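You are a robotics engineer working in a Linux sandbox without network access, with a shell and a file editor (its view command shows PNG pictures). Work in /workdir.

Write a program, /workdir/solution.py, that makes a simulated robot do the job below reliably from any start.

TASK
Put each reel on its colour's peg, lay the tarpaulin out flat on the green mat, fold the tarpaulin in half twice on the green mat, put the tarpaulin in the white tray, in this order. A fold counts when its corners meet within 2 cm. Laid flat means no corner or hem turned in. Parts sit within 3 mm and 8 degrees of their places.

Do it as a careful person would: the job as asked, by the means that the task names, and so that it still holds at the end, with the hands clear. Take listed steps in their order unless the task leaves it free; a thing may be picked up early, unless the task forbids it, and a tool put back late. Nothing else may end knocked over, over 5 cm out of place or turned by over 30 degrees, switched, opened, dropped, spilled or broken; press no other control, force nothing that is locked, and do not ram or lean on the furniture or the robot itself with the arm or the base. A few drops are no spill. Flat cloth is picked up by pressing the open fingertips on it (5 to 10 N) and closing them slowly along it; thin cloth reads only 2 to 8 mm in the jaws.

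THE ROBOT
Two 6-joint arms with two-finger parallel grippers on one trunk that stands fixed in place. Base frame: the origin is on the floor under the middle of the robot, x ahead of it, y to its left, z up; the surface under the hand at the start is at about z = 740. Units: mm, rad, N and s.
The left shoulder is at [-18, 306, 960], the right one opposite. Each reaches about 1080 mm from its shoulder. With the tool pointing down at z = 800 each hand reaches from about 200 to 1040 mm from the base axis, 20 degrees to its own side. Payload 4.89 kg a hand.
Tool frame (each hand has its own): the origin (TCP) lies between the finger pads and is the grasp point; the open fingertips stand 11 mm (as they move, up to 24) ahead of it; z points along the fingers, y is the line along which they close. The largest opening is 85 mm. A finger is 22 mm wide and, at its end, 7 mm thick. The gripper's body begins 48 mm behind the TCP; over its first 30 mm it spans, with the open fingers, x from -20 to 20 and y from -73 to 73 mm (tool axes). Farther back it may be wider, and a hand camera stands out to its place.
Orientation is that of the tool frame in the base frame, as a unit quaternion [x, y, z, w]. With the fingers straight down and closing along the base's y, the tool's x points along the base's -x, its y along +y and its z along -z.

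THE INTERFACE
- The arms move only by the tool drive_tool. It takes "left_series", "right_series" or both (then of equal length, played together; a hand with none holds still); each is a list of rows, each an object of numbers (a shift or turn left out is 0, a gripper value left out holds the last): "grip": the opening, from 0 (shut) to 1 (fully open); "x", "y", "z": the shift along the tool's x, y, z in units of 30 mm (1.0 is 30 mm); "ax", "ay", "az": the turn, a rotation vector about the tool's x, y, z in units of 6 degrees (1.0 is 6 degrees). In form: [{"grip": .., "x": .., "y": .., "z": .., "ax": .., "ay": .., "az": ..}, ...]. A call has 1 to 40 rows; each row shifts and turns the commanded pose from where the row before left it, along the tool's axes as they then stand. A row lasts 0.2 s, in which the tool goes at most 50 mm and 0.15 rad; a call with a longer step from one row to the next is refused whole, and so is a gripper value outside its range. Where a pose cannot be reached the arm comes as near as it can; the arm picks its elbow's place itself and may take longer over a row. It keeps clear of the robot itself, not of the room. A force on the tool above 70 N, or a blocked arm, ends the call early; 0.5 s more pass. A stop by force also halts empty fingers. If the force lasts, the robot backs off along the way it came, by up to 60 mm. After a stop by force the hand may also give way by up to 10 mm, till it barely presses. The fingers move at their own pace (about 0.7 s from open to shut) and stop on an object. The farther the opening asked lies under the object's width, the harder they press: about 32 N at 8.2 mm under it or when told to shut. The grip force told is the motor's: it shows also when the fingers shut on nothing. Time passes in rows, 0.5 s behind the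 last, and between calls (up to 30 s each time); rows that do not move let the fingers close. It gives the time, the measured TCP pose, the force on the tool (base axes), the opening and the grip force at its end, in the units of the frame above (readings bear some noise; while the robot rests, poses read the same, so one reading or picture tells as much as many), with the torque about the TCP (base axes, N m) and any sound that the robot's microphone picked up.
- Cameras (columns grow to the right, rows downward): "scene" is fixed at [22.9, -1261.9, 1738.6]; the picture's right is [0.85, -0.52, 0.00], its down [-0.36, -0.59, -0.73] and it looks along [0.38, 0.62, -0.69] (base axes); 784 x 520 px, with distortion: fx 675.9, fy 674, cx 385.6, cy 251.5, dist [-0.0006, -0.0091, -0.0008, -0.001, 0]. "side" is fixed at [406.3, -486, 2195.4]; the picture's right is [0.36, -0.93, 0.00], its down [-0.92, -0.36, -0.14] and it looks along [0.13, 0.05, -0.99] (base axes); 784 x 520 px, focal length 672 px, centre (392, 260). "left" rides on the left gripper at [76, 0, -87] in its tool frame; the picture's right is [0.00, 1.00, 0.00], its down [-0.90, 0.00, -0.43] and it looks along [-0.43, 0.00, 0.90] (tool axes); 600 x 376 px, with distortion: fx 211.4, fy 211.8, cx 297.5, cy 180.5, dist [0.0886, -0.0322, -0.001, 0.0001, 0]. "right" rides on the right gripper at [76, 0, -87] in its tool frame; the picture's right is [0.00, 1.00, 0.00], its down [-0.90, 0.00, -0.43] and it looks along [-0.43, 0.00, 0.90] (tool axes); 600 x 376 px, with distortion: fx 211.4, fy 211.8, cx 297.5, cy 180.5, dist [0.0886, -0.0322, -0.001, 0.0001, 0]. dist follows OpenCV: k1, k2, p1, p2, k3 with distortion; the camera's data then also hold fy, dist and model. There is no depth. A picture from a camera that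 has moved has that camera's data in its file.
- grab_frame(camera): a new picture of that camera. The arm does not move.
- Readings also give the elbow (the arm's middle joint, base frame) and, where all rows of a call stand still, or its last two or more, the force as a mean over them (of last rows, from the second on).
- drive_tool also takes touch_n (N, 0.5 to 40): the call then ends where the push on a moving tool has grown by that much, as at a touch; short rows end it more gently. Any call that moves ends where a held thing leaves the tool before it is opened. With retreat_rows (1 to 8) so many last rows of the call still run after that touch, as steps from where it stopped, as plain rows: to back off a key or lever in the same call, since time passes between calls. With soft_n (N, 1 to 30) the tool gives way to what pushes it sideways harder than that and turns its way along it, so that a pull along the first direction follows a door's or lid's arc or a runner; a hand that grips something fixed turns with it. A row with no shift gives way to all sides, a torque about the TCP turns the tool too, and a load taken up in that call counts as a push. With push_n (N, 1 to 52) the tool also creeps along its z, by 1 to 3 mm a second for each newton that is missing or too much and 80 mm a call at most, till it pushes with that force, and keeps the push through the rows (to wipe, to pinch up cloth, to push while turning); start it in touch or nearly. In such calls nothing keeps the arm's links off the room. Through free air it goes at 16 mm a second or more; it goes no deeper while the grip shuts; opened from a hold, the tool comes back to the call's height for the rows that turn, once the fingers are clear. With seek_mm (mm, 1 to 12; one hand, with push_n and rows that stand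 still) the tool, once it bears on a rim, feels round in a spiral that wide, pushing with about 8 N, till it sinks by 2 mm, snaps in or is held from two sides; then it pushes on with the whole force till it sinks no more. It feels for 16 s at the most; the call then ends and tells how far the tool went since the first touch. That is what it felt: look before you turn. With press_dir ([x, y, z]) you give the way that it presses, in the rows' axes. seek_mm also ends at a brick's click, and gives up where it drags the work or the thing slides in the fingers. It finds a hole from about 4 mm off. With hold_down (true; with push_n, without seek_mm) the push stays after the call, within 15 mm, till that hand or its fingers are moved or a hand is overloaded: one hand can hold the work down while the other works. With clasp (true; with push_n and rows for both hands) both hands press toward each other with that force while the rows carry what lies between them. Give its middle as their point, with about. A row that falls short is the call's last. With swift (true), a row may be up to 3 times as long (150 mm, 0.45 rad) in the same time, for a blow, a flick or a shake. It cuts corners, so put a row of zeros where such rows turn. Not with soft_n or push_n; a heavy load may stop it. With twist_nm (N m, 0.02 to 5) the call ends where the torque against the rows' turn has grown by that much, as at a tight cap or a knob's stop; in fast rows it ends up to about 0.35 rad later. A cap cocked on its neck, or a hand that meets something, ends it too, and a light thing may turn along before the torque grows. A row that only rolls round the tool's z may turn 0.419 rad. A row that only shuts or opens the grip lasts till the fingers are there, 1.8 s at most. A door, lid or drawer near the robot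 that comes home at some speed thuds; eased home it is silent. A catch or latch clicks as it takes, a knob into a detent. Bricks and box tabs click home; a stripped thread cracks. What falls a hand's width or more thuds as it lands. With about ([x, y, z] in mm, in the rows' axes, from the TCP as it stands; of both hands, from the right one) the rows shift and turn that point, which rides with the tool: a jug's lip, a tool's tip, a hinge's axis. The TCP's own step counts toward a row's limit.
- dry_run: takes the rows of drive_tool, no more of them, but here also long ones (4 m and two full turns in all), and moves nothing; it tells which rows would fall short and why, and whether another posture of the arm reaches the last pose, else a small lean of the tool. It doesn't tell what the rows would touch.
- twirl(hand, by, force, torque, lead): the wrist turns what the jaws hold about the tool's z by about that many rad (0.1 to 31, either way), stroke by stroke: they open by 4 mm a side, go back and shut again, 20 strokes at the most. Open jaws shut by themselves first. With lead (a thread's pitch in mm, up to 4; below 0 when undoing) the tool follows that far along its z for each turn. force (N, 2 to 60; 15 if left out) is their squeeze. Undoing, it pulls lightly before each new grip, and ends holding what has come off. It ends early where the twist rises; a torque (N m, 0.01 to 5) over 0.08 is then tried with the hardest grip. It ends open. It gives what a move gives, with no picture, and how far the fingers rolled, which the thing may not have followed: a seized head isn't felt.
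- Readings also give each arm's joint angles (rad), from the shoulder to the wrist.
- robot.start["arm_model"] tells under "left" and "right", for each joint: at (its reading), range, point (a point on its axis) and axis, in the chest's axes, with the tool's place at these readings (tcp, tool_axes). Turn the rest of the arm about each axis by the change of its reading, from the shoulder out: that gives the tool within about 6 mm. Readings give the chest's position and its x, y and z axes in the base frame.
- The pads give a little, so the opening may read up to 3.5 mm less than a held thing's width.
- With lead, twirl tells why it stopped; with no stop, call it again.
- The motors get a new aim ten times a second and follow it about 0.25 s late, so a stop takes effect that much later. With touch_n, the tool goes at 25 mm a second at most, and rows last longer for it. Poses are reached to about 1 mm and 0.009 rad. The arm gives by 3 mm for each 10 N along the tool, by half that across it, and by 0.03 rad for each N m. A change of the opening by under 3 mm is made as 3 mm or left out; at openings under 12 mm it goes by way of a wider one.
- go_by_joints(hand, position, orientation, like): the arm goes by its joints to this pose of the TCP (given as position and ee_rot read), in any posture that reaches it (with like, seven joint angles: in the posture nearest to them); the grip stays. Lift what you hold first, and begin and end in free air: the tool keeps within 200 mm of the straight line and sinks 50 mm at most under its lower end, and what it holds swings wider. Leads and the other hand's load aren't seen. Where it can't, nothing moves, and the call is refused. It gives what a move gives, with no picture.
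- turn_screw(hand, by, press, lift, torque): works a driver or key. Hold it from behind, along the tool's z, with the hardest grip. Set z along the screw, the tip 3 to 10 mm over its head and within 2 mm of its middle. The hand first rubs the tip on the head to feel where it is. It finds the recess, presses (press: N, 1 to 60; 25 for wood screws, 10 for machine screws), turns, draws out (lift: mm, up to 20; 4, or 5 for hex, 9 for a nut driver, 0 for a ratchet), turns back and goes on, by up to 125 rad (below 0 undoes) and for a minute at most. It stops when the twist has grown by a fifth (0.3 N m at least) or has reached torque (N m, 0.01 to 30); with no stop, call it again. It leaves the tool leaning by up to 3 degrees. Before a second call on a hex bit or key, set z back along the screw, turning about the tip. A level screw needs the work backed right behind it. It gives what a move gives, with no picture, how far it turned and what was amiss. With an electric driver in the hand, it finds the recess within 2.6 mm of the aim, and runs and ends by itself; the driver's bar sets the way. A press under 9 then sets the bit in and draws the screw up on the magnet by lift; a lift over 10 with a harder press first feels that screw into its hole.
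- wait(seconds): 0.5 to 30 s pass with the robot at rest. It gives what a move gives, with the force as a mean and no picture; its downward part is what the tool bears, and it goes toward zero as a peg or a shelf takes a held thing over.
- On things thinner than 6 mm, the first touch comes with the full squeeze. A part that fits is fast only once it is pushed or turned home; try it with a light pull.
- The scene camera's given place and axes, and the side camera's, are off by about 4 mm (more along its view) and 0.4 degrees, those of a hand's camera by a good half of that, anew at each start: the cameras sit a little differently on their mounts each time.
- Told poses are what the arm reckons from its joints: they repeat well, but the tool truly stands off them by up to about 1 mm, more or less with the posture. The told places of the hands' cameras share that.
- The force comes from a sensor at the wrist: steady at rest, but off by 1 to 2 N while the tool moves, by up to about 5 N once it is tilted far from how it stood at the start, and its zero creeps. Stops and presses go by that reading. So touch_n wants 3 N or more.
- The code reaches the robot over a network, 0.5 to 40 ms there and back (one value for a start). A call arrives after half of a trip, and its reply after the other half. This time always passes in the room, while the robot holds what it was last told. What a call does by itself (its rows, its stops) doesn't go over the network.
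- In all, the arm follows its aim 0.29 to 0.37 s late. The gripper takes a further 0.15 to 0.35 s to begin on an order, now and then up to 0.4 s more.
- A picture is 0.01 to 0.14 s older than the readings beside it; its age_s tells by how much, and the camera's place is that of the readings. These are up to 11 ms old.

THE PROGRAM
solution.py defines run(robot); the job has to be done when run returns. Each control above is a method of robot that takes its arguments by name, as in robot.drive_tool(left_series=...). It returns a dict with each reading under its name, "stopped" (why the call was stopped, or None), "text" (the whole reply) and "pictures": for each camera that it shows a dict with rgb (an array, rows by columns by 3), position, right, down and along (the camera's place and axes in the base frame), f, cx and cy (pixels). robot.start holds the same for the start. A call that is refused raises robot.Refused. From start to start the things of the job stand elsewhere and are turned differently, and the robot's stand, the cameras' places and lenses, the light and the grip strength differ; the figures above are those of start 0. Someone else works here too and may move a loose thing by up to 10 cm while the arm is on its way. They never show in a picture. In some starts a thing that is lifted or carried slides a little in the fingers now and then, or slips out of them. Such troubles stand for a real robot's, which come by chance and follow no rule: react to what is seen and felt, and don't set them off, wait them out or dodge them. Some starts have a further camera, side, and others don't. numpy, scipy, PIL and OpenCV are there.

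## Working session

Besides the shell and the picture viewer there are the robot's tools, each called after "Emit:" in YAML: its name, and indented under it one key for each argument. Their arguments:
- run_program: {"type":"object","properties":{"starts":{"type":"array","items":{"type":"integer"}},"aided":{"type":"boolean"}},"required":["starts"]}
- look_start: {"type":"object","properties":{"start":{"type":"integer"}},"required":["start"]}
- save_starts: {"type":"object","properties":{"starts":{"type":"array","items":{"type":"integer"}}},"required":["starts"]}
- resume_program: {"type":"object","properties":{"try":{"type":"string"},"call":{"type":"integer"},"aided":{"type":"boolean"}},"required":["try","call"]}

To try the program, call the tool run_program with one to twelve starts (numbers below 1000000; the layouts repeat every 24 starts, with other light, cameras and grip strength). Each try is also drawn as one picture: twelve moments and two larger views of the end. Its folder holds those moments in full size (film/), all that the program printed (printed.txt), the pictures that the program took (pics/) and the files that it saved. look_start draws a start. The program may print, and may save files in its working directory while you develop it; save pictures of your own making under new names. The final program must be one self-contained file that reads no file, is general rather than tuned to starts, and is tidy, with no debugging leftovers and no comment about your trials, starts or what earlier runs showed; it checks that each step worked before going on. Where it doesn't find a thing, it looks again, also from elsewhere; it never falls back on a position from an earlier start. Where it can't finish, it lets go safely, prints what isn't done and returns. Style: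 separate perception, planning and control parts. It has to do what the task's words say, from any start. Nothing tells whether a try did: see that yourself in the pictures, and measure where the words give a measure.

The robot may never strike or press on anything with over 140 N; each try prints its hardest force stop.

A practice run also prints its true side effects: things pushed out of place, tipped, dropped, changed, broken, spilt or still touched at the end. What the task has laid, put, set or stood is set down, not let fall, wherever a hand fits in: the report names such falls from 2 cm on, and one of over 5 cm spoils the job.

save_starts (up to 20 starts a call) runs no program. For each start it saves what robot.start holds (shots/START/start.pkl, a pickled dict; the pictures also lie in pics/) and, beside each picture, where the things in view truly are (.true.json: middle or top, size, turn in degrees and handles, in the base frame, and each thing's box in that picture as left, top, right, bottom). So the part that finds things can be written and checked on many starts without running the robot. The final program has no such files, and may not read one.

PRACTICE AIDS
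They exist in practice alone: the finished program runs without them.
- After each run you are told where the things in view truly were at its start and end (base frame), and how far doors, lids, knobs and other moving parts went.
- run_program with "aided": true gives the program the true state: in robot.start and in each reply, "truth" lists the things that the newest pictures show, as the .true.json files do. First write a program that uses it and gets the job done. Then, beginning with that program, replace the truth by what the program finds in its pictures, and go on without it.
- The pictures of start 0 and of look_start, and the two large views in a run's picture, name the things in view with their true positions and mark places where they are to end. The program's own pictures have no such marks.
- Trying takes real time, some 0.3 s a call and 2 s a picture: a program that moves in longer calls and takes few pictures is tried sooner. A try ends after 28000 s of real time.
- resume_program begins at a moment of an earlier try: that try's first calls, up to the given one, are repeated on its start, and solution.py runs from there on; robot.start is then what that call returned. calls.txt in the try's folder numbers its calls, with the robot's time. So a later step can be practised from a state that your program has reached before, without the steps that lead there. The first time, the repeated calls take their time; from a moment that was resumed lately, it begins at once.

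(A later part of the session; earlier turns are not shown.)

View /workdir/runs/046_start960/film.png

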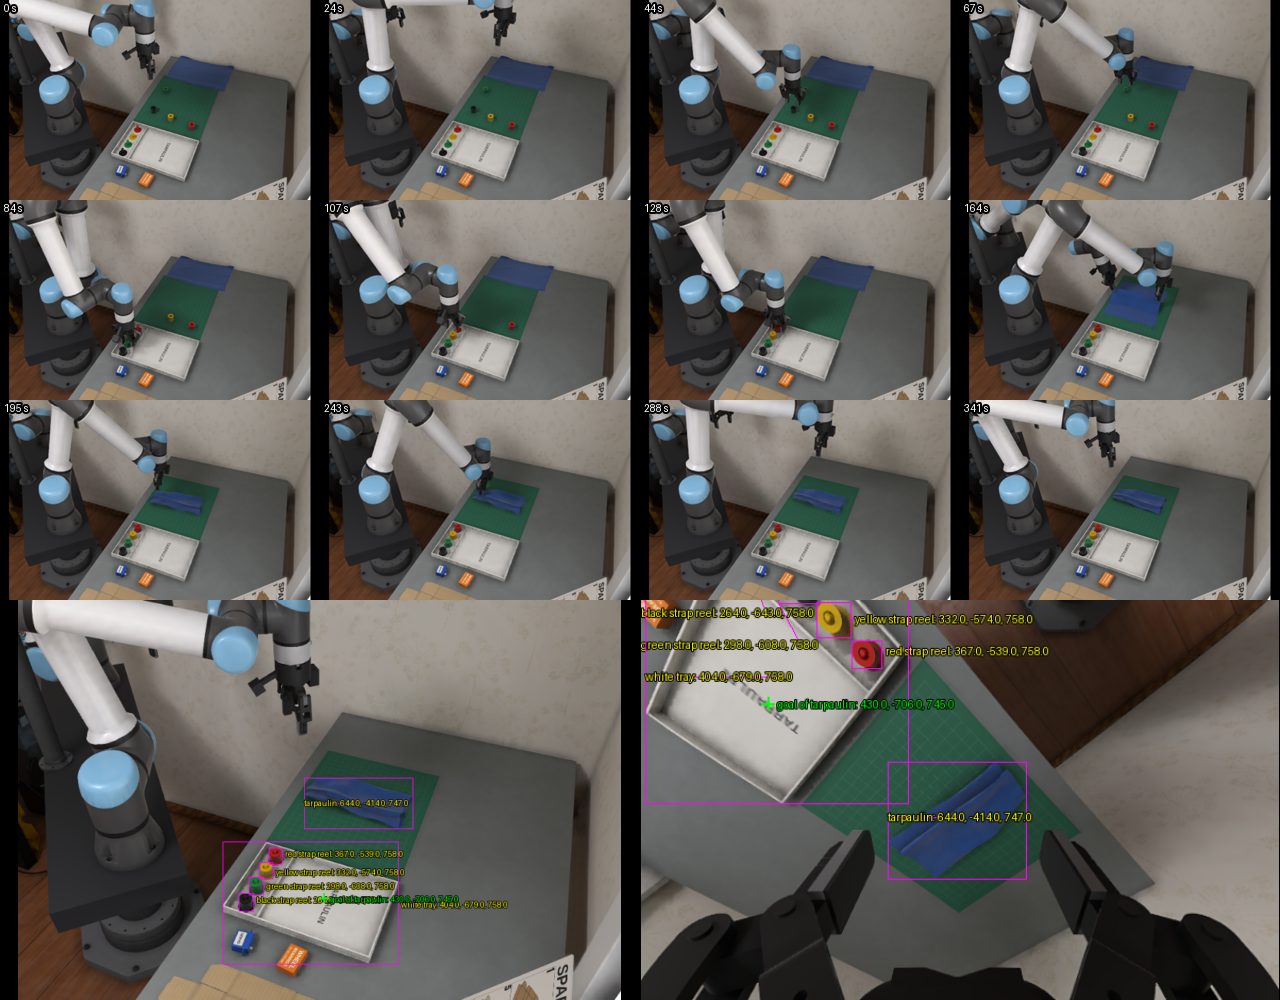

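```bash
cd /workdir && ls && wc -l dev/src/* && ls runs | tail -30 && grep -n "TENT" runs/046_start960/log.txt
```

```text
dev
pics
runs
shots
solution.py
start0
  161 dev/src/a_head.py
  367 dev/src/b_perception.py
  589 dev/src/c_planning.py
  309 dev/src/d_control.py
  425 dev/src/e_job.py
   93 dev/src/z_harness.py
 1944 total
043_start964
043_start967
043_start972
043_start974
043_start975
043_start976
043_start978
043_start984
043_start997
044_start967
045_start0
045_start1
045_start10
045_start13
045_start19
045_start2
045_start21
045_start4
045_start5
045_start8
046_start254
046_start960
046_start964
046_start970
046_start972
046_start975
046_start977
046_start978
046_start979
046_start984
119:TENT 0 seen [[5.5, 1.5], [3.0, -17.7]] true [[-17.9, 149.0, 1.0], [-13.9, -139.5, 1.0], [254.0, -147.4, 2.0], [248.7, 145.4, 1.0]] span 255.5 open [1.9, 2.5]
```

```bash
cd /workdir && cat dev/src/e_job*
```

```text
# ======================================================================
# The job
# ======================================================================

FLAT = 10.0
EVEN = 18.0
MET = 4.5
SIZE_TOLERANCE = 25.0
HEM_RELEASE = 20.0


class Job:
    """The steps of the job, each checked before the next begins."""

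    def __init__(self, robot):
        self.rig = Rig(robot)
        self.space = self.hands = self.tray = self.pegs = self.tarp = self.sheet = self.edge = None
        self.open_side = self.lower_shift = None
        self.reels = {}
        self.vain_places = {colour: [] for colour in COLOURS}
        self.seated = set()
        self.tried = []
        self.folds_done = 0

    def steps(self):
        return ([('finding the mat, the tray and the reels', self.survey)]
                + [(f'the {colour} reel on its peg', lambda colour=colour: self.put_on_peg(colour))
                   for colour in COLOURS]
                + [('laying the tarpaulin out', self.lay_out), ('the first fold', self.fold),
                   ('the second fold', self.fold_again), ('the tarpaulin in the tray', self.stow)])

    # ---- looking

    def search(self, find, point, height, what, yaw=None):
        """Look down at point, and then from places around it, till find(view) gives something."""
        mat = self.space.mat
        yaw = mat.angle if yaw is None else yaw
        for a, b, rise in ((0, 0, 1.0), (-60, 40, 1.15), (60, -60, 1.15), (0, -140, 1.3), (-120, 0, 1.3)):
            spot = at_height(point + a * mat.u + b * mat.v, MAT_Z)
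            view = self.rig.look(self.hands, spot, rise * height, yaw, ahead=0.19 * height)
            found = None if view is None else find(view)
            if found is not None:
                return found
        raise Failed(f'{what} was not found')

    def survey(self):
        start = self.rig.robot.start
        views = [View(camera, picture) for camera, picture in start['pictures'].items()]
        found = find_mat(views) or find_mat(views + [self.rig.view(camera) for camera in start['pictures']])
        if not found:
            raise Failed('the mat was not found')
        self.space = self.rig.space = Workspace(start, *found)
        self.hands = self.space.hands_near(self.space.mat.centre)

        def overview(view):
            found = find_mat([view])
            pegs = found and find_pegs(view, found[0].grown(330))
            tray = pegs and find_tray(view, pegs)
            return (view, found, pegs, tray) if tray else None

        self.rig.make_room(self.hands[0], [self.rig.pose(self.hands[0])], 400)
        view, found, self.pegs, self.tray = self.search(overview, self.space.mat.centre, 470, 'the tray')
        self.space = self.rig.space = Workspace(start, *found)
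        self.tarp = found[1]
        self.note_reels(view, self.space.mat.grown(120))
        for hand in self.hands[::-1]:
            if not self.calibrate(hand):
                self.locate_tray()
                self.calibrate(hand)

    def locate_tray(self):
        near = self.tray.outline.at(-70, 0)

        def tray_and_pegs(view):
            pegs = find_pegs(view, Rect(near, self.space.mat.angle, (600, 500)))
            tray = pegs and find_tray(view, pegs)
            return (tray, pegs) if tray else None

        self.tray, self.pegs = self.search(tray_and_pegs, near, 340, 'the tray')

    def note_reels(self, view, area):
        for colour in set(COLOURS) - self.seated:
            place = find_reel(view, area, colour, self.pegs, self.vain_places[colour])
            if place is not None:
                self.reels[colour] = place

    def calibrate(self, hand):
        """Learn how the hand's camera sits on its mount, from the pegs' discs seen from four sides."""
        facing = bearing(self.tray.outline.centre - self.space.arms[hand].base)
        sightings = []
        for yaw in facing + np.radians([135, 45, -45, -135]):
            view = self.rig.look([hand], min(self.pegs.values(), key=heading(yaw).dot), 175, yaw)
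            for colour in COLOURS if view else ():
                disc = find_round_top(view, at_height(self.pegs[colour], TRAY_FLOOR_Z), colour, DISC_RADIUS, 20)
                if disc:
                    sightings.append((view, colour, *disc))
        fit = fit_mount(sightings)
        if fit:
            self.rig.mounts[hand] = fit[0]
            self.pegs.update(fit[1])
        return bool(fit)

    # ---- the reels

    def put_on_peg(self, colour):
        for _ in range(8):
            try:
                if colour not in self.reels and not self.look_for_reel(colour):
                    if self.sits_on_peg(colour):
                        break
                    self.reels[colour] = self.pegs[colour]
                square, upright = self.inspect_reel(colour)
                plan = upright and self.reel_plan(colour)
                if plan:
                    self.carry_reel(colour, plan)
                    break
                self.rescue(colour, square, upright)
            except Failed as failure:
                print(f'The {colour} reel: {failure}.')
                self.reels.pop(colour, None)
                for hand in filter(self.rig.holds_reel, HANDS):
                    self.rig.set_down(hand)
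                self.rig.rise(HANDS)
        else:
            raise Failed(f'the {colour} reel could not be put on its peg')
        self.seated.add(colour)
        self.reels.pop(colour, None)

    def look_for_reel(self, colour):
        """Search the table from high up; returns whether the reel is seen, which it is not on or against its peg."""
        mat = self.space.mat

        def reel_in(view):
            self.note_reels(view, Rect(mat.at(60, -90), mat.angle, (520, 900)))
            return self.reels.get(colour)

        try:
            self.search(reel_in, mat.at(0, -130), 470, 'it')
        except Failed:
            self.vain_places[colour].clear()
        return colour in self.reels

    def sits_on_peg(self, colour):
        """Whether the reel is seen on its peg from both ends of the row."""
        peg = at_height(self.pegs[colour], TRAY_FLOOR_Z)
        views = (self.rig.look(self.hands, peg, 175, self.tray.outline.angle + quarter, ahead=100)
                 for quarter in (-math.pi / 2, math.pi / 2))
        return all(view and reel_is_seated(view, peg, colour) for view in views)

    def reel_plan(self, colour):
        """The plan for taking the reel straight to its peg, or None."""
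        if self.tray.outline.margin(self.reels[colour]) > 0:
            return None
        others = [place for name, place in self.reels.items() if name != colour]
        return plan_reel(self.space, self.hands, self.reels[colour], self.pegs[colour], others, self.tray)

    def inspect_reel(self, colour):
        """Look at the reel from close by; returns the square that it covers, and whether it stands upright."""
        for _ in range(3):
            guess, plan = at_height(self.reels[colour], MAT_Z + REEL_HEIGHT), self.reel_plan(colour)
            hands, yaw = ([plan.hand], plan.yaw) if plan else (self.hands, self.space.mat.angle)
            view = self.rig.look(hands, guess, 145, yaw)
            if view is None:
                raise Failed('no hand gets near it')
            del self.reels[colour]
            self.note_reels(view, Rect(guess, 0.0, (280, 280)))
            square, upright = find_near_reel(view, guess, colour, self.pegs, self.seated)
            if square:
                self.reels[colour] = at_height(square.centre, MAT_Z + REEL_HEIGHT / 2)
                if upright or apart(square.centre, guess) < 12:
                    return square, upright
            if colour not in self.reels:
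                break
        self.vain_places[colour].append(guess)
        raise Failed('it is no longer where it was seen')

    def rescue(self, colour, square, upright):
        """Bring a reel that is far off, in the tray or on its side to the middle of the mat, and stand it up."""
        rig = self.rig
        columns = [(peg, REEL_RADIUS if name in self.seated else PEG_RADIUS) for name, peg in self.pegs.items()]
        columns += [(place, REEL_RADIUS + 3) for name, place in self.reels.items() if name != colour]
        plan = plan_rescue(self.space, self.hands, square, upright, columns, self.tray, self.tried)
        if plan is None:
            raise Failed('the fingers cannot get round it')
        hand, pose = plan.hand, rescue_pose(plan.place, plan.yaw, plan.lean)
        self.tried.append(plan.pick)
        rig.take_reel(hand, plan.pick, plan.opening, SHALLOW_GRIP)
        self.tried.clear()
        if not upright and not plan.lean:
            if rig.holds_reel_by_its_ends(hand):
                quarter = math.copysign(math.pi / 2, wrap(self.space.arms[hand].facing(pose) - plan.yaw))
                rig.set_down(hand, rescue_pose(plan.place, plan.yaw + quarter))
                rig.take_reel(hand, pose)
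            rig.travel({hand: Pose(at_height(pose.p, rig.pose(hand).p[2]), pose.R)})
            pose = rescue_pose(plan.place, plan.yaw, TIPPING_LEAN)
        rig.set_down(hand, pose)
        self.reels[colour] = plan.place

    def carry_reel(self, colour, plan):
        rig = self.rig
        pick = reel_pose(self.reels[colour], plan.pick_axes)
        rig.take_reel(plan.hand, pick)
        try:
            self.seat(colour, plan)
        except Failed:
            if rig.holds_reel(plan.hand):
                rig.rise([plan.hand])
                rig.set_down(plan.hand, pick)
                self.locate_tray()
            raise

    def seat(self, colour, plan):
        rig, peg = self.rig, at_height(self.pegs[colour], TRAY_FLOOR_Z)
        rig.travel({plan.hand: camera_over(peg, reel_pose(at_height(peg, REEL_CARRY_Z), plan.place_axes))})
        disc = find_round_top(rig.view(plan.hand), peg, colour, DISC_RADIUS, 20)
        if not disc:
            raise Failed('its peg is not where it was seen')
        self.pegs[colour] = peg = disc[0]
        if not rig.seat_reel(plan.hand, reel_pose(peg + REEL_HEIGHT / 2 * UP, plan.place_axes)):
            raise Failed('it did not go down over the peg')
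        rig.grip([plan.hand], REEL_RELEASE)
        rig.rise([plan.hand])
        if not reel_is_seated(rig.view(plan.hand), peg, colour):
            raise Failed('it is not seen on its peg')

    # ---- the tarpaulin

    def measure(self, expected):
        """Look at the tarpaulin as a whole."""
        def whole_sheet(view):
            sheet = find_sheet(view, expected, MAT_Z + 1.5 * 2 ** self.folds_done)
            return sheet if sheet and view.project(sheet.rect.grown(8).corners() + MAT_Z * UP)[1].all() else None

        depth = np.ptp(self.space.mat.local(expected.corners())[:, 0])
        self.sheet = self.search(whole_sheet, expected.centre, 1.15 * depth + 85, 'the tarpaulin')

    def slide(self, plan):
        if not plan:
            raise Failed('the hands cannot reach the tarpaulin where they would have to')
        self.rig.slide(plan)
        self.measure(plan.result)

    def arrange(self):
        """Smooth and move the sheet till it lies flat on the mat where both hands can fold it; returns that plan."""
        mat = self.space.mat
        for _ in range(12):
            short = slack(self.sheet.corners, TARP_SIZE).max(1)
            on_mat = mat.margin(self.sheet.corners) > 2
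            stretch = short.max() > FLAT and plan_stretch(self.space, self.sheet, TARP_SIZE, short.argmax())
            fold = on_mat and short.max() <= FLAT and plan_fold(self.space, self.sheet)
            if fold:
                return fold
            place = not stretch and place_for_fold(self.space, self.sheet.rect)
            self.slide(stretch or place and plan_pull(self.space, self.sheet.rect, place))
        raise Failed('it does not lie flat on the mat')

    def lay_out(self):
        mat = self.space.mat
        expected = Rect(self.tarp, mat.angle + math.pi / 2, TARP_SIZE)
        sheet = self.search(lambda view: find_sheet(view, expected, MAT_Z), mat.at(0, MAT_SIZE[1] / 2 - 40), 480,
                            'the tarpaulin')
        edge = sheet.corners[0] - sheet.corners[3]
        inward = left_of(unit(edge))
        rect = Rect((sheet.corners[0] + sheet.corners[3] + inward * TARP_SIZE[0]) / 2, bearing(inward), TARP_SIZE)
        place = place_for_fold(self.space, rect)
        self.slide(place and plan_pull(self.space, rect, place))
        self.arrange()

    def corner_gaps(self, plan):
        """How far apart the corners would come to lie, judged from the lifted fold; None if they are not seen."""
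        rig = self.rig
        tips = {hand: at_height(rig.tips(hand), MAT_Z + 1) for hand in HANDS}
        along = unit(tips['left'] - tips['right'])
        spread = self.sheet.rect.size[1] / 2 - FOLD_OPENING / 2 - 0.8 * plan.track[0][1]
        gaps = []
        for hand, outward in zip(HANDS, (along, -along)):
            view = rig.view(hand)
            corners = [find_corner(view, tips[hand] + 18 * outward + spread * side, unit(outward + side))
                       for side in (plan.direction, -plan.direction)]
            if any(corner is None for corner in corners):
                return None
            gaps.append([(corners[1] - corners[0]) @ along,
                         np.diff([abs((corner - tips[hand]) @ left_of(along)) for corner in corners])[0]])
        return np.array(gaps)

    def fold(self):
        rig = self.rig
        for _ in range(6):
            plan = self.arrange()
            if rig.pinch(plan):
                paths = rig.tent(plan)
                gaps = self.corner_gaps(plan) if paths else None
                if gaps is not None and np.linalg.norm(gaps, axis=1).max() < EVEN and rig.carry(paths):
                    rig.let_slip(HANDS, RELEASE_OPENING)
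                    self.open_side, self.lower_shift = -plan.direction, lower_layer_shift(self.sheet, plan.direction)
                    return self.check_fold(plan.result)
                rig.put_back(plan)
            else:
                rig.unpinch(plan)
            self.measure(self.sheet.rect)
        raise Failed('the hands got no even hold of the tarpaulin')

    def check_fold(self, expected):
        self.folds_done += 1
        self.measure(expected)
        self.check_shape(self.space.mat, 'on the mat')

    def check_shape(self, place, where):
        """The tarpaulin has to have the size that its folds give it, and to lie within place."""
        size = np.divide(TARP_SIZE, (self.folds_done, 2))
        if np.abs(np.sort(self.sheet.rect.size) - np.sort(size)).max() > SIZE_TOLERANCE:
            raise Failed(f'it does not lie neatly folded {where}')
        if place.margin(self.sheet.corners) < -15:
            raise Failed(f'it does not lie wholly {where}')

    def half_turn(self):
        self.slide(plan_half_turn(self.space, self.sheet.rect))
        self.open_side = -self.open_side

    def loose_side(self):
        """1 if the loose corners lie on the left, seen from the table's edge, and -1 if on the right."""
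        return 1 if self.open_side @ self.space.mat.v > 0 else -1

    def jut_out(self, flat, overhangs):
        """Slide the folded sheet, whose shape is that of flat, till its near hem juts out over the table's edge."""
        mat = self.space.mat
        room = (mat.size[1] - flat.rect.size[1]) / 2 - 18
        side = np.clip((40 - mat.at(-mat.size[0] / 2, 0)[1]) / mat.v[1], -room, room)
        if self.edge is None:
            self.edge = self.search(lambda view: find_table_edge(view, mat, side), mat.at(-mat.size[0] / 2, side), 300,
                                    "the table's edge")
        for _ in range(5):
            self.sheet = straightened(self.sheet, flat)
            depths, along = self.edge.local(self.sheet.corners[[0, 3]]).T
            if np.all(abs(depths + overhangs) < 4.5) and abs(along.mean() - side) < 15:
                return Station(self.edge.at(-SCOOP_GAP, along.mean(), TABLE_Z + 5), self.edge.angle, SCOOP_LEAN)
            now = self.sheet.rect
            self.slide(plan_shift(self.space, [now, over_the_edge(self.sheet, self.edge, side, overhangs)],
                                  min(0.0, 70 - now.size[0] / 2)))
        raise Failed("its hem does not come to lie along the table's edge")

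    def carry_by_hem(self, overhangs, plans):
        """Take all layers of the near hem at the table's edge, and carry it by the first usable of plans(grasp)."""
        rig = self.rig
        flat = self.sheet = sheet_facing(self.sheet, self.space.mat.u)
        for more in (0, 3, 6):
            grasp = self.jut_out(flat, overhangs + more)
            plan = next((plan for plan in plans(grasp)
                         if rig.reaches({hand: path[1] for hand, path in hem_paths(plan.grips, scoop(grasp)).items()})),
                        None)
            if plan is None:
                raise Failed("the hands cannot reach the hem at the table's edge")
            if rig.take_hem(plan, 2 ** self.folds_done) and rig.carry(hem_paths(plan.grips, plan.stations)):
                return plan
            print('The fingers did not hold the whole hem.')
            rig.leave_hem(plan)
            self.measure(self.sheet.rect)
        raise Failed('the fingers got no hold of its hem')

    def fold_again(self):
        if self.lower_shift @ self.space.mat.u > 2:
            self.half_turn()
        side = self.loose_side()
        plan = self.carry_by_hem(np.full(2, OVERHANG),
                                 lambda grasp: second_fold_plans(self.space, self.sheet, grasp, side))
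        for _ in range(3):
            offset = self.corner_offset(plan, side)
            if offset is None or length(offset) < MET:
                break
            plan = corrected(plan, *(0.6 * offset))
            if not self.rig.carry(hem_paths(plan.grips, plan.stations[-2:3:-1] + plan.stations[3:])):
                break
        self.rig.let_slip(plan.grips, HEM_RELEASE)
        end, size = plan.stations[-1], self.sheet.rect.size / (2, 1)
        middle = end.point + (flap(self.sheet, plan.grasp) - size[0] / 2) * heading(end.angle)
        self.check_fold(Rect(middle, end.angle, size))

    def corner_offset(self, plan, side):
        """How far the lower corner at side lies ahead and to the left of where the held one will fall.

        None where the camera of the hand that holds that corner has no steep view of it.
        """
        hand = 'left' if side > 0 else 'right'
        if plan.grips[hand].slant > 0.46:
            return None
        held = Rect(self.rig.tips(hand), plan.stations[-1].angle, (0, 0))
        landing = held.at(flap(self.sheet, plan.grasp), side * HEM_INSET, MAT_Z + 2)
        corner = find_corner(self.rig.view(hand), landing, unit(held.u + side * held.v))
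        return None if corner is None else held.local(corner) - held.local(landing)

    def stow(self):
        self.locate_tray()
        bay, overhangs = self.tray.bay.facing(self.space.mat.u), np.full(2, OVERHANG)
        if both_reach(self.space, bay):
            self.half_turn()
            overhangs += np.array([7, 0])[::self.loose_side()]
        plan = self.carry_by_hem(overhangs, lambda grasp: stow_plans(self.space, self.sheet, grasp, bay))
        self.rig.let_slip(plan.grips, HEM_RELEASE - 4)
        self.measure(bay.grown(-10))
        self.check_shape(bay, 'in the tray')

    def let_go(self):
        """Set down whatever is held, and take both hands away."""
        if self.space is None:
            return
        for hand in HANDS:
            if 1.2 < self.rig.opening(hand) < REEL_RELEASE - 4:
                self.rig.set_down(hand)
        for hand in HANDS:
            self.rig.park(hand, [self.rig.pose(other_hand(hand))])


def run(robot):
    job = Job(robot)
    steps = job.steps()
    for number, (_, step) in enumerate(steps):
        try:
            step()
        except (Failed, robot.Refused) as failure:
            print(f'Stopped: {failure}.')
            print('Not done: ' + '; '.join(name for name, _ in steps[number:]) + '.')
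            break
    else:
        print('Done.')
    job.let_go()
```

```bash
cd /workdir && cat dev/src/d_control* dev/src/z_harness.py
```

```text
# ======================================================================
# Control
# ======================================================================

SLIDE_FORCE = 5.0
CLOSING_ROWS = 6
RELEASE_OPENING = 26.0
SHALLOW_GRIP = 14.0
PINCH_FORCE = 7.0
TENSION = 2.5
FREE_STEP = 40.0
CARRY_STEP = 20.0
LAY_STEP = 18.0
LAYER_READING = 0.83


def rows_along(starts, paths, step):
    """Rows for drive_tool that take the hands through their poses together, at most step mm a row."""
    rows = {hand: [] for hand in paths}
    now = dict(starts)
    for goals in zip(*paths.values()):
        goals = dict(zip(paths, goals))
        spins = {hand: Rotation.from_matrix(now[hand].R.T @ goal.R).as_rotvec() for hand, goal in goals.items()}
        count = max(math.ceil(max(length(goal.p - now[hand].p) / step, length(spins[hand]) / 0.141, 1))
                    for hand, goal in goals.items())
        for hand, goal in goals.items():
            axes, shift, spin = now[hand].R, (goal.p - now[hand].p) / count, spins[hand] / count
            for _ in range(count):
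                values = [*(axes.T @ shift / 30), *(np.degrees(spin) / 6)]
                rows[hand].append(dict(zip(('x', 'y', 'z', 'ax', 'ay', 'az'), map(float, values))))
                axes = axes @ turn(spin)
        now = goals
    return rows


class Rig:
    """The robot's hands and cameras."""

    def __init__(self, robot):
        self.robot = robot
        self.readings = dict(robot.start)
        self.mounts = {}
        self.space = None

    def pose(self, hand):
        return Pose(np.array(self.readings[f'{hand}_position'], float),
                    Rotation.from_quat(self.readings[f'{hand}_ee_rot']).as_matrix())

    def opening(self, hand):
        return self.readings[f'{hand}_opening']

    def force(self, hand):
        return np.array(self.readings[f'{hand}_force'], float)

    def tips(self, hand):
        pose = self.pose(hand)
        return pose.p + pose.R[:, 2] * finger_length(self.opening(hand))

    def view(self, camera):
        reply = self.robot.grab_frame(camera=camera)
        self.readings.update(reply)
        return View(camera, reply['pictures'][camera]).remounted(self.mounts.get(camera, np.zeros(6)))

    def drive(self, rows, **options):
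        """Play the rows; returns why they were stopped, or None."""
        for first in range(0, len(next(iter(rows.values()))), 40):
            series = {f'{hand}_series': part[first:first + 40] for hand, part in rows.items()}
            self.readings.update(self.robot.drive_tool(**series, **options))
            if self.readings['stopped']:
                return self.readings['stopped']
        return None

    def follow(self, paths, step=FREE_STEP, opening=None, **options):
        rows = rows_along({hand: self.pose(hand) for hand in paths}, paths, step)
        if opening is not None:
            for part in rows.values():
                part[0]['grip'] = opening / FULL_OPENING
        return self.drive(rows, **options)

    def keeps_to(self, paths, step):
        """Follow the paths; returns whether the hands got to their ends."""
        return not self.follow(paths, step) and self.miss({hand: path[-1] for hand, path in paths.items()}) < 10

    def hold_still(self, hands, rows, **options):
        return self.drive({hand: [{'x': 0.0} for _ in range(rows)] for hand in hands}, **options)

    def grip(self, hands, opening, **options):
        return self.drive({hand: [{'grip': opening / FULL_OPENING}] for hand in hands}, **options)

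    def rise(self, hands, opening=None):
        """Straight up till the fingertips are clear of everything on the table."""
        heights = {hand: max(0.0, PEG_TOP_Z + 25 - self.tips(hand)[2]) for hand in hands}
        if max(heights.values()) > 8:
            self.follow({hand: [raised(self.pose(hand), heights[hand])] for hand in hands}, 25, opening)

    def travel(self, goals, opening=None):
        """Go through free air to {hand: pose}, with the other arm out of the way."""
        routes = self.space.routes({hand: self.pose(hand) for hand in goals}, goals)
        if len(goals) == 1:
            self.make_room(*next(iter(routes.items())))
        elif min(self.space.gap(dict(zip(routes, poses))) for poses in zip(*routes.values())) < 5:
            for hand in goals:
                self.park(hand, [self.pose(other_hand(hand))])
            routes = self.space.routes({hand: self.pose(hand) for hand in goals}, goals)
        laden = opening is None and any(map(self.holds_reel, goals))
        stopped = self.follow(routes, CARRY_STEP if laden else FREE_STEP, opening)
        if not stopped and self.miss(goals) > 4:
            stopped = self.follow({hand: [goal] for hand, goal in goals.items()})
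        if stopped or self.miss(goals) > 4:
            raise Failed(stopped or 'a hand did not get to its place')

    def miss(self, goals):
        return max(length(self.pose(hand).p - goal.p) for hand, goal in goals.items())

    def make_room(self, hand, poses, room=50):
        """Park the other arm if it is near these poses of hand."""
        other = other_hand(hand)
        idle = self.pose(other)
        if min(self.space.gap({hand: pose, other: idle}) for pose in poses) < room or idle.p[2] < TABLE_Z + 220:
            self.park(other, poses + [self.pose(hand)])

    def park(self, hand, other_poses):
        self.rise([hand])
        now = self.pose(hand)
        goal = self.space.parking(hand, now, other_hand(hand), other_poses)
        self.follow(self.space.routes({hand: now}, {hand: goal}), opening=FULL_OPENING)

    def look(self, hands, point, height, yaw, ahead=0.0):
        """A picture of point from above, by the first of the hands that gets there, or None."""
        for hand in hands:
            pose = self.space.look_pose(hand, point, height, yaw, ahead)
            if pose:
                self.rise(HANDS)
                self.travel({hand: pose}, FULL_OPENING)
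                return self.view(hand)
        return None

    def press(self, poses, opening, force):
        """Set the open fingertips on the cloth at {hand: pose} and press."""
        self.travel({hand: raised(pose, 62) for hand, pose in poses.items()}, opening)
        if self.follow({hand: [raised(pose, 5)] for hand, pose in poses.items()}, 20):
            raise Failed('a hand met something on its way down to the tarpaulin')
        for _ in range(5):
            self.hold_still(poses, 4, push_n=force)
            if all(-self.force(hand) @ pose.R[:, 2] > 0.6 * force for hand, pose in poses.items()):
                return
        raise Failed('the fingertips did not come to bear on the tarpaulin')

    def slide(self, plan):
        if len(plan.paths) == 1:
            self.make_room(*next(iter(plan.paths.items())))
        self.press({hand: poses[0] for hand, poses in plan.paths.items()}, SLIDE_OPENING, SLIDE_FORCE)
        paths = {hand: [Pose(at_height(pose.p, self.pose(hand).p[2]), pose.R) for pose in poses[1:]]
                 for hand, poses in plan.paths.items()}
        self.follow(paths, 16, push_n=SLIDE_FORCE)
        self.rise(paths)

    def pinch(self, plan):
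        """Gather the cloth between the fingers; returns whether every hand holds it."""
        self.press({hand: raised(tips_at(spot, plan.axes[hand], FOLD_OPENING), 11 * abs(plan.axes[hand][2, 0]))
                    for hand, spot in plan.spots.items()}, FOLD_OPENING, PINCH_FORCE)
        openings = np.linspace(FOLD_OPENING, 0, CLOSING_ROWS + 1)[1:]
        rows = [{'grip': float(opening / FULL_OPENING), 'x': 0.001} for opening in openings] + [{'x': 0.0}] * 3
        self.drive({hand: rows for hand in plan.spots}, push_n=PINCH_FORCE)
        return self.holds_cloth(plan.spots)

    def holds_cloth(self, hands, least=1.2):
        return all(least < self.opening(hand) < 14 for hand in hands)

    def unpinch(self, plan):
        """Spread the gathered cloth out again and let go of it."""
        rows = [{'grip': float(opening / FULL_OPENING), 'x': 0.001}
                for opening in np.linspace(0, FOLD_OPENING, 6)[1:]] + [{'x': 0.0}] * 3
        self.drive({hand: rows for hand in plan.spots}, push_n=SLIDE_FORCE)
        self.rise(plan.spots)

    def tauten(self, spots):
        """Move the hands apart till the cloth between them is taut; returns the shift of each."""
        middle = np.mean(list(spots.values()), 0)
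        outward = {hand: unit(spot - middle) for hand, spot in spots.items()}
        starts = {hand: self.pose(hand) for hand in spots}
        shift = 0.0
        while shift < 7 and -np.mean([self.force(hand) @ way for hand, way in outward.items()]) < TENSION:
            shift += 1.0
            self.follow({hand: [Pose(start.p + shift * outward[hand], start.R)] for hand, start in starts.items()})
        return {hand: shift * way for hand, way in outward.items()}

    def carry(self, paths):
        """Take the held cloth along the paths, with a halt before it comes down; returns whether it is still held.

        If it is not, the hands go back the way they came.
        """
        paths = {hand: [self.pose(hand)] + path for hand, path in paths.items()}
        lead = next(iter(paths))
        points = np.array([pose.p for pose in paths[lead]])
        halt = np.flatnonzero(points[:, 2] > points[:, 2].max() - 5)[-1] + 1
        for part in (slice(1, halt), slice(halt, None)):
            if not (self.keeps_to({hand: path[part] for hand, path in paths.items()}, LAY_STEP)
                    and self.holds_cloth(paths)):
                away = np.linalg.norm(points - self.pose(lead).p, axis=1)
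                leg = np.argmin(away[:-1] + away[1:] - np.linalg.norm(np.diff(points, axis=0), axis=1))
                self.follow({hand: path[leg::-1] for hand, path in paths.items()}, LAY_STEP)
                return False
        return True

    def tent(self, plan):
        """Lift the pinched cloth a little and draw it taut; returns the paths for the rest of the track."""
        paths = {hand: track_poses(at_height(self.tips(hand), spot[2]), self.pose(hand).R, plan.direction, plan.track)
                 for hand, spot in plan.spots.items()}
        if self.follow({hand: path[:1] for hand, path in paths.items()}, LAY_STEP) or not self.holds_cloth(paths):
            return None
        shifts = self.tauten(plan.spots)
        return {hand: [Pose(pose.p + shifts[hand], pose.R) for pose in path[1:]] for hand, path in paths.items()}

    def put_back(self, plan):
        """Lower the pinched cloth to where it was taken, and let go of it."""
        self.follow({hand: [raised(self.pose(hand), MAT_Z + 12 - self.tips(hand)[2])] for hand in plan.spots}, 15)
        self.grip(plan.spots, FOLD_OPENING)
        self.rise(plan.spots)

    def let_slip(self, hands, opening):
        """Open the leaning fingers a little and draw them back, so that the cloth's end sinks flat."""
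        self.grip(hands, opening)
        poses = {hand: self.pose(hand) for hand in hands}
        self.follow({hand: [Pose(pose.p - 70 * pose.R[:, 2], pose.R)] for hand, pose in poses.items()}, 12)

    def reaches(self, poses):
        """Whether the hands get to {hand: pose} without meeting the robot's own body."""
        for hand, pose in poses.items():
            rows = rows_along({hand: self.pose(hand)}, {hand: [pose]}, 50)[hand]
            short = re.search(r'short: row ([\d, ]*\d)', self.robot.dry_run(**{f'{hand}_series': rows})['text'])
            if short and int(short[1].split()[-1]) == len(rows):
                return False
        return True

    def take_hem(self, plan, layers):
        """Scoop up the hem that juts out over the table's edge; returns whether so many layers are held."""
        stations = scoop(plan.grasp)
        self.rise(HANDS)
        if len(plan.grips) == 1:
            self.make_room(*next(iter(hem_paths(plan.grips, stations + plan.stations).items())))
        self.travel({hand: path[0] for hand, path in hem_paths(plan.grips, stations).items()}, FULL_OPENING)
        for part, step in ((stations[1:3], 15), (stations[3:], 8)):
            if not self.keeps_to(hem_paths(plan.grips, part), step):
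                raise Failed('a hand did not get under the hem')
        self.work_jaws(plan.grips, closing(plan.grasp)[1:])
        return self.holds_cloth(plan.grips, layers * LAYER_READING)

    def leave_hem(self, plan):
        """Undo take_hem."""
        self.work_jaws(plan.grips, closing(plan.grasp)[-2::-1])
        self.follow(hem_paths(plan.grips, scoop(plan.grasp)[-2::-1]), 15)

    def work_jaws(self, grips, stations):
        rows = rows_along({hand: self.pose(hand) for hand in grips}, hem_paths(grips, stations), 20)
        for part in rows.values():
            for row, station in zip(part, stations):
                row['grip'] = station.opening / FULL_OPENING
            part += [{'x': 0.0}] * 2
        self.drive(rows)

    def take_reel(self, hand, pose, opening=REEL_OPENING, spare=3.0):
        """Come down on the reel, grip it and lift it; a touch may stop the hand up to spare mm short of pose."""
        lift = REEL_CARRY_Z - MAT_Z - REEL_HEIGHT / 2
        self.travel({hand: raised(pose, lift)}, opening)
        self.follow({hand: [pose]}, 12, touch_n=8)
        short = self.pose(hand).p[2] - pose.p[2]
        if short < spare:
            self.grip([hand], REEL_GRIP)
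        gripped = self.holds_reel(hand)
        if not gripped:
            self.grip([hand], opening)
        if self.follow({hand: [raised(pose, lift + short)]}, 20) or not self.holds_reel(hand):
            raise Failed('it slipped out of the fingers' if gripped else 'the fingers missed it')

    def holds_reel(self, hand):
        return REEL_HEIGHT - 2.5 < self.opening(hand) < 2 * REEL_RADIUS + 3

    def holds_reel_by_its_ends(self, hand):
        return self.opening(hand) < REEL_HEIGHT + 1

    def seat_reel(self, hand, pose):
        """Lower the reel over the peg, feeling for it if need be; returns whether it went all the way down."""
        above = Pose(at_height(pose.p, self.pose(hand).p[2]), pose.R)
        self.travel({hand: above})
        self.follow({hand: [above]})
        for attempt in range(4):
            self.follow({hand: [raised(pose, -3)]}, 5, touch_n=4 + attempt)
            left = self.pose(hand).p[2] - pose.p[2]
            if left < 4 or not self.holds_reel(hand):
                return left < 4
            if attempt == 1 and left > PEG_TOP_Z - TRAY_FLOOR_Z - 4:
                self.hold_still([hand], 3, push_n=6, seek_mm=4, press_dir=list(-pose.R[2]))
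        return False

    def set_down(self, hand, pose=None):
        """Lower what the hand holds, over pose if one is given, till it touches; let go and rise."""
        if pose:
            self.travel({hand: Pose(at_height(pose.p, self.pose(hand).p[2]), pose.R)})
            self.follow({hand: [raised(pose, SHALLOW_GRIP + 6)]}, 15)
        self.follow({hand: [raised(self.pose(hand), MAT_Z - self.tips(hand)[2])]}, 6, touch_n=3)
        self.grip([hand], REEL_RELEASE + 6)
        self.rise([hand])


def other_hand(hand):
    return HANDS[1 - HANDS.index(hand)]




# ---------------------------------------------------------------- dev harness
import time as _time, traceback as _tb, pickle as _pk
np.set_printoptions(precision=1, suppress=True, linewidth=200)
_STARTS = [(555,-81),(559,399),(459,456),(562,486),(453,476),(442,472),(488,478),(481,432),(565,346),(635,371),(571,491),(631,499),(443,407),(504,473),(480,364),(618,452),(569,317),(485,430),(555,294),(427,363),(548,463),(434,354),(480,447),(593,432)]
def log(*a):
    with open('log.txt', 'a') as f: print(*a, file=f)
class _Robot:
    def __init__(s, r):
        s.r = r; s.start = r.start; s.Refused = r.Refused; s.truth = r.start.get('truth'); s.n = 0; s.t0 = _time.time(); s.clock = 0
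    def __getattr__(s, k):
        f = getattr(s.r, k)
        def call(**kw):
            s.n += 1
            r = f(**kw)
            s.clock = r.get('clock', s.clock)
            if r.get('truth'): s.truth = r['truth']
            hs = [h for h in HANDS if f'{h}_series' in kw]
            if k == 'dry_run': log('  dry', r['text'][:60]); s.n -= 1
            elif k == 'grab_frame': log(f'  #{s.n} grab {kw["camera"]}')
            else: log(f'  #{s.n} t{s.clock} r{_time.time()-s.t0:.0f} {len(kw[hs[0]+"_series"]) if hs else k} rows', {a: b for a, b in kw.items() if 'series' not in a}, *[(h[0], r[h+'_position'], r[h+'_force'], r[h+'_opening']) for h in hs], ('STOP ' + r['stopped'][:150]) if r.get('stopped') else '')
            return r
        return call
    def thing(s, name):
        return next((t for t in s.truth or [] if t['name'] == name), None)
def _tarp(R, tag):
    t = R.thing('tarpaulin')
    if not t: return
    c = np.array(t['own_corners'])
    g = {f'{i}{j}': (c[i]-c[j]).round().astype(int).tolist() for i in range(4) for j in range(i+1, 4) if np.linalg.norm(c[i]-c[j]) < 100}
    log('TARP', tag, c.astype(int).tolist(), 'top', t['top_z'], 'open', t['lies_open'], g, 'MAX', round(max([np.linalg.norm(v) for v in g.values()] + [0]), 1))
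def _after(cls, name, fn):
    old = getattr(cls, name)
    def new(self, *a, **k):
        r = old(self, *a, **k); fn(self, r, *a, **k); return r
    setattr(cls, name, new)
def _before(cls, name, fn):
    old = getattr(cls, name)
    def new(self, *a, **k):
        fn(self, *a, **k); return old(self, *a, **k)
    setattr(cls, name, new)
def _rect(r): return f'[{r.centre[:2]} {math.degrees(r.angle):.1f} {r.size}]'
def _m(job, r, exp):
    log('SHEET', job.folds_done, _rect(job.sheet.rect), 'exp', _rect(exp), job.sheet.corners[:, :2].round().astype(int).tolist())
    _tarp(job.rig.robot, f'f{job.folds_done}')
_after(Job, 'measure', _m)
_after(Job, 'survey', lambda j, r: log('SURVEY mat', _rect(j.space.mat), 'limit', round(j.space.limit), 'bay', _rect(j.tray.bay), 'tray', _rect(j.tray.outline), {k: v[:2] for k, v in j.reels.items()}))
_after(Job, 'calibrate', lambda j, r, h: log('CALIB', h, j.rig.mounts.get(h), {k: v[:2] for k, v in j.pegs.items()}))
def _tk(rig, hand, pose, opening=None, spare=None):
    t = [x['centre'] for x in rig.robot.truth or [] if 'reel' in x['name'] and apart(x['centre'], pose.p) < 20]
    log('TAKE', hand, pose.p, np.degrees(yaw_and_lean(pose.R)[0]).round(), 'true', t)
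_before(Rig, 'take_reel', _tk)
_after(Rig, 'seat_reel', lambda rig, r, hand, pose: log('SEAT', r, pose.p, rig.pose(hand).p - pose.p))
_before(Rig, 'slide', lambda rig, p: log('SLIDE', {h: (q[0].p[:2], q[-1].p[:2]) for h, q in p.paths.items()}, _rect(p.result)))
def _pn(rig, r, p):
    log('PINCH', r, {h: (p.spots[h][:2], round(math.degrees(yaw_and_lean(p.axes[h])[0])), (yaw_and_lean(p.axes[h])[1][:2]*10).round(), rig.opening(h), rig.tips(h) - p.spots[h]) for h in p.spots}, 'dir', round(math.degrees(bearing(p.direction)), 1), np.array(p.track)[[2, -1], 0])
    rig.last_plan = p
_after(Rig, 'pinch', _pn)
WATCH = False
def _true_gaps(rig, plan):
    t = rig.robot.thing('tarpaulin')
    if not t: return None
    c = np.array(t['own_corners'], float)
    tips = {h: rig.tips(h) for h in HANDS}
    along = unit(at_height(tips['left'] - tips['right'], 0)); d = left_of(along) * math.copysign(1, left_of(along) @ plan.direction)
    return [((x - tips['right']) @ along, (x - tips['right']) @ d, x[2] - MAT_Z) for x in c]
def _cg(job, r, plan):
    tg = _true_gaps(job.rig, plan)
    log('TENT', job.folds_done, 'seen', None if r is None else r.round(1).tolist(), 'true', None if tg is None else np.array(tg).round(1).tolist(), 'span', round(apart(job.rig.tips('left'), job.rig.tips('right')), 1), 'open', [job.rig.opening(h) for h in HANDS])
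_after(Job, 'corner_gaps', _cg)
_before(Job, 'rescue', lambda j, c, sq, up: log('RESCUE', c, _rect(sq), up))
_after(Rig, 'press', lambda rig, r, poses, o, f: log('PRESS', o, f, {h[0]: (rig.force(h), (rig.pose(h).R.T @ rig.readings[h + '_torque'] * 1000).round(), round(rig.tips(h)[2] - MAT_Z, 1), round(1000 * rig.pose(h).R[2, 1])) for h in poses}))
_after(Rig, 'tauten', lambda rig, r, spots: log('TAUT', length(r['left']), rig.force('left'), rig.force('right')))
_co = Job.corner_offset
def _co2(j, plan, side):
    r = _co(j, plan, side); log('OFFS', side, r, 'other', _co(j, plan, -side), 'flap', round(flap(j.sheet, plan.grasp), 1), 'lean', plan.stations[-1].lean); return r
Job.corner_offset = _co2
_after(Rig, 'take_hem', lambda rig, r, plan, n: log('HOLD', r, {k: np.round(v, 1) for k, v in plan.grips.items()}, 'open', [rig.opening(h) for h in HANDS]))
_before(Job, 'fold_again', lambda j: log('SHIFT', j.lower_shift, j.open_side))
_print = print
def print(*a, **k):
    _print(*a, **k)
    if 'file' not in k: log('PRINT', *a)
_run = run
def run(robot):
    k = min(range(24), key=lambda i: apart(_STARTS[i], robot.start['left_position']))
    v = variant(k); globals().update(v)
    log('LAYOUT', k, v, _time.strftime('%H:%M:%S'))
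    R = _Robot(robot)
    try: (globals().get('experiment') or _run)(R)
    except Exception: log('CRASH', _tb.format_exc()); _print('CRASH')
    log('END', _time.strftime('%H:%M:%S'), R.clock)
```

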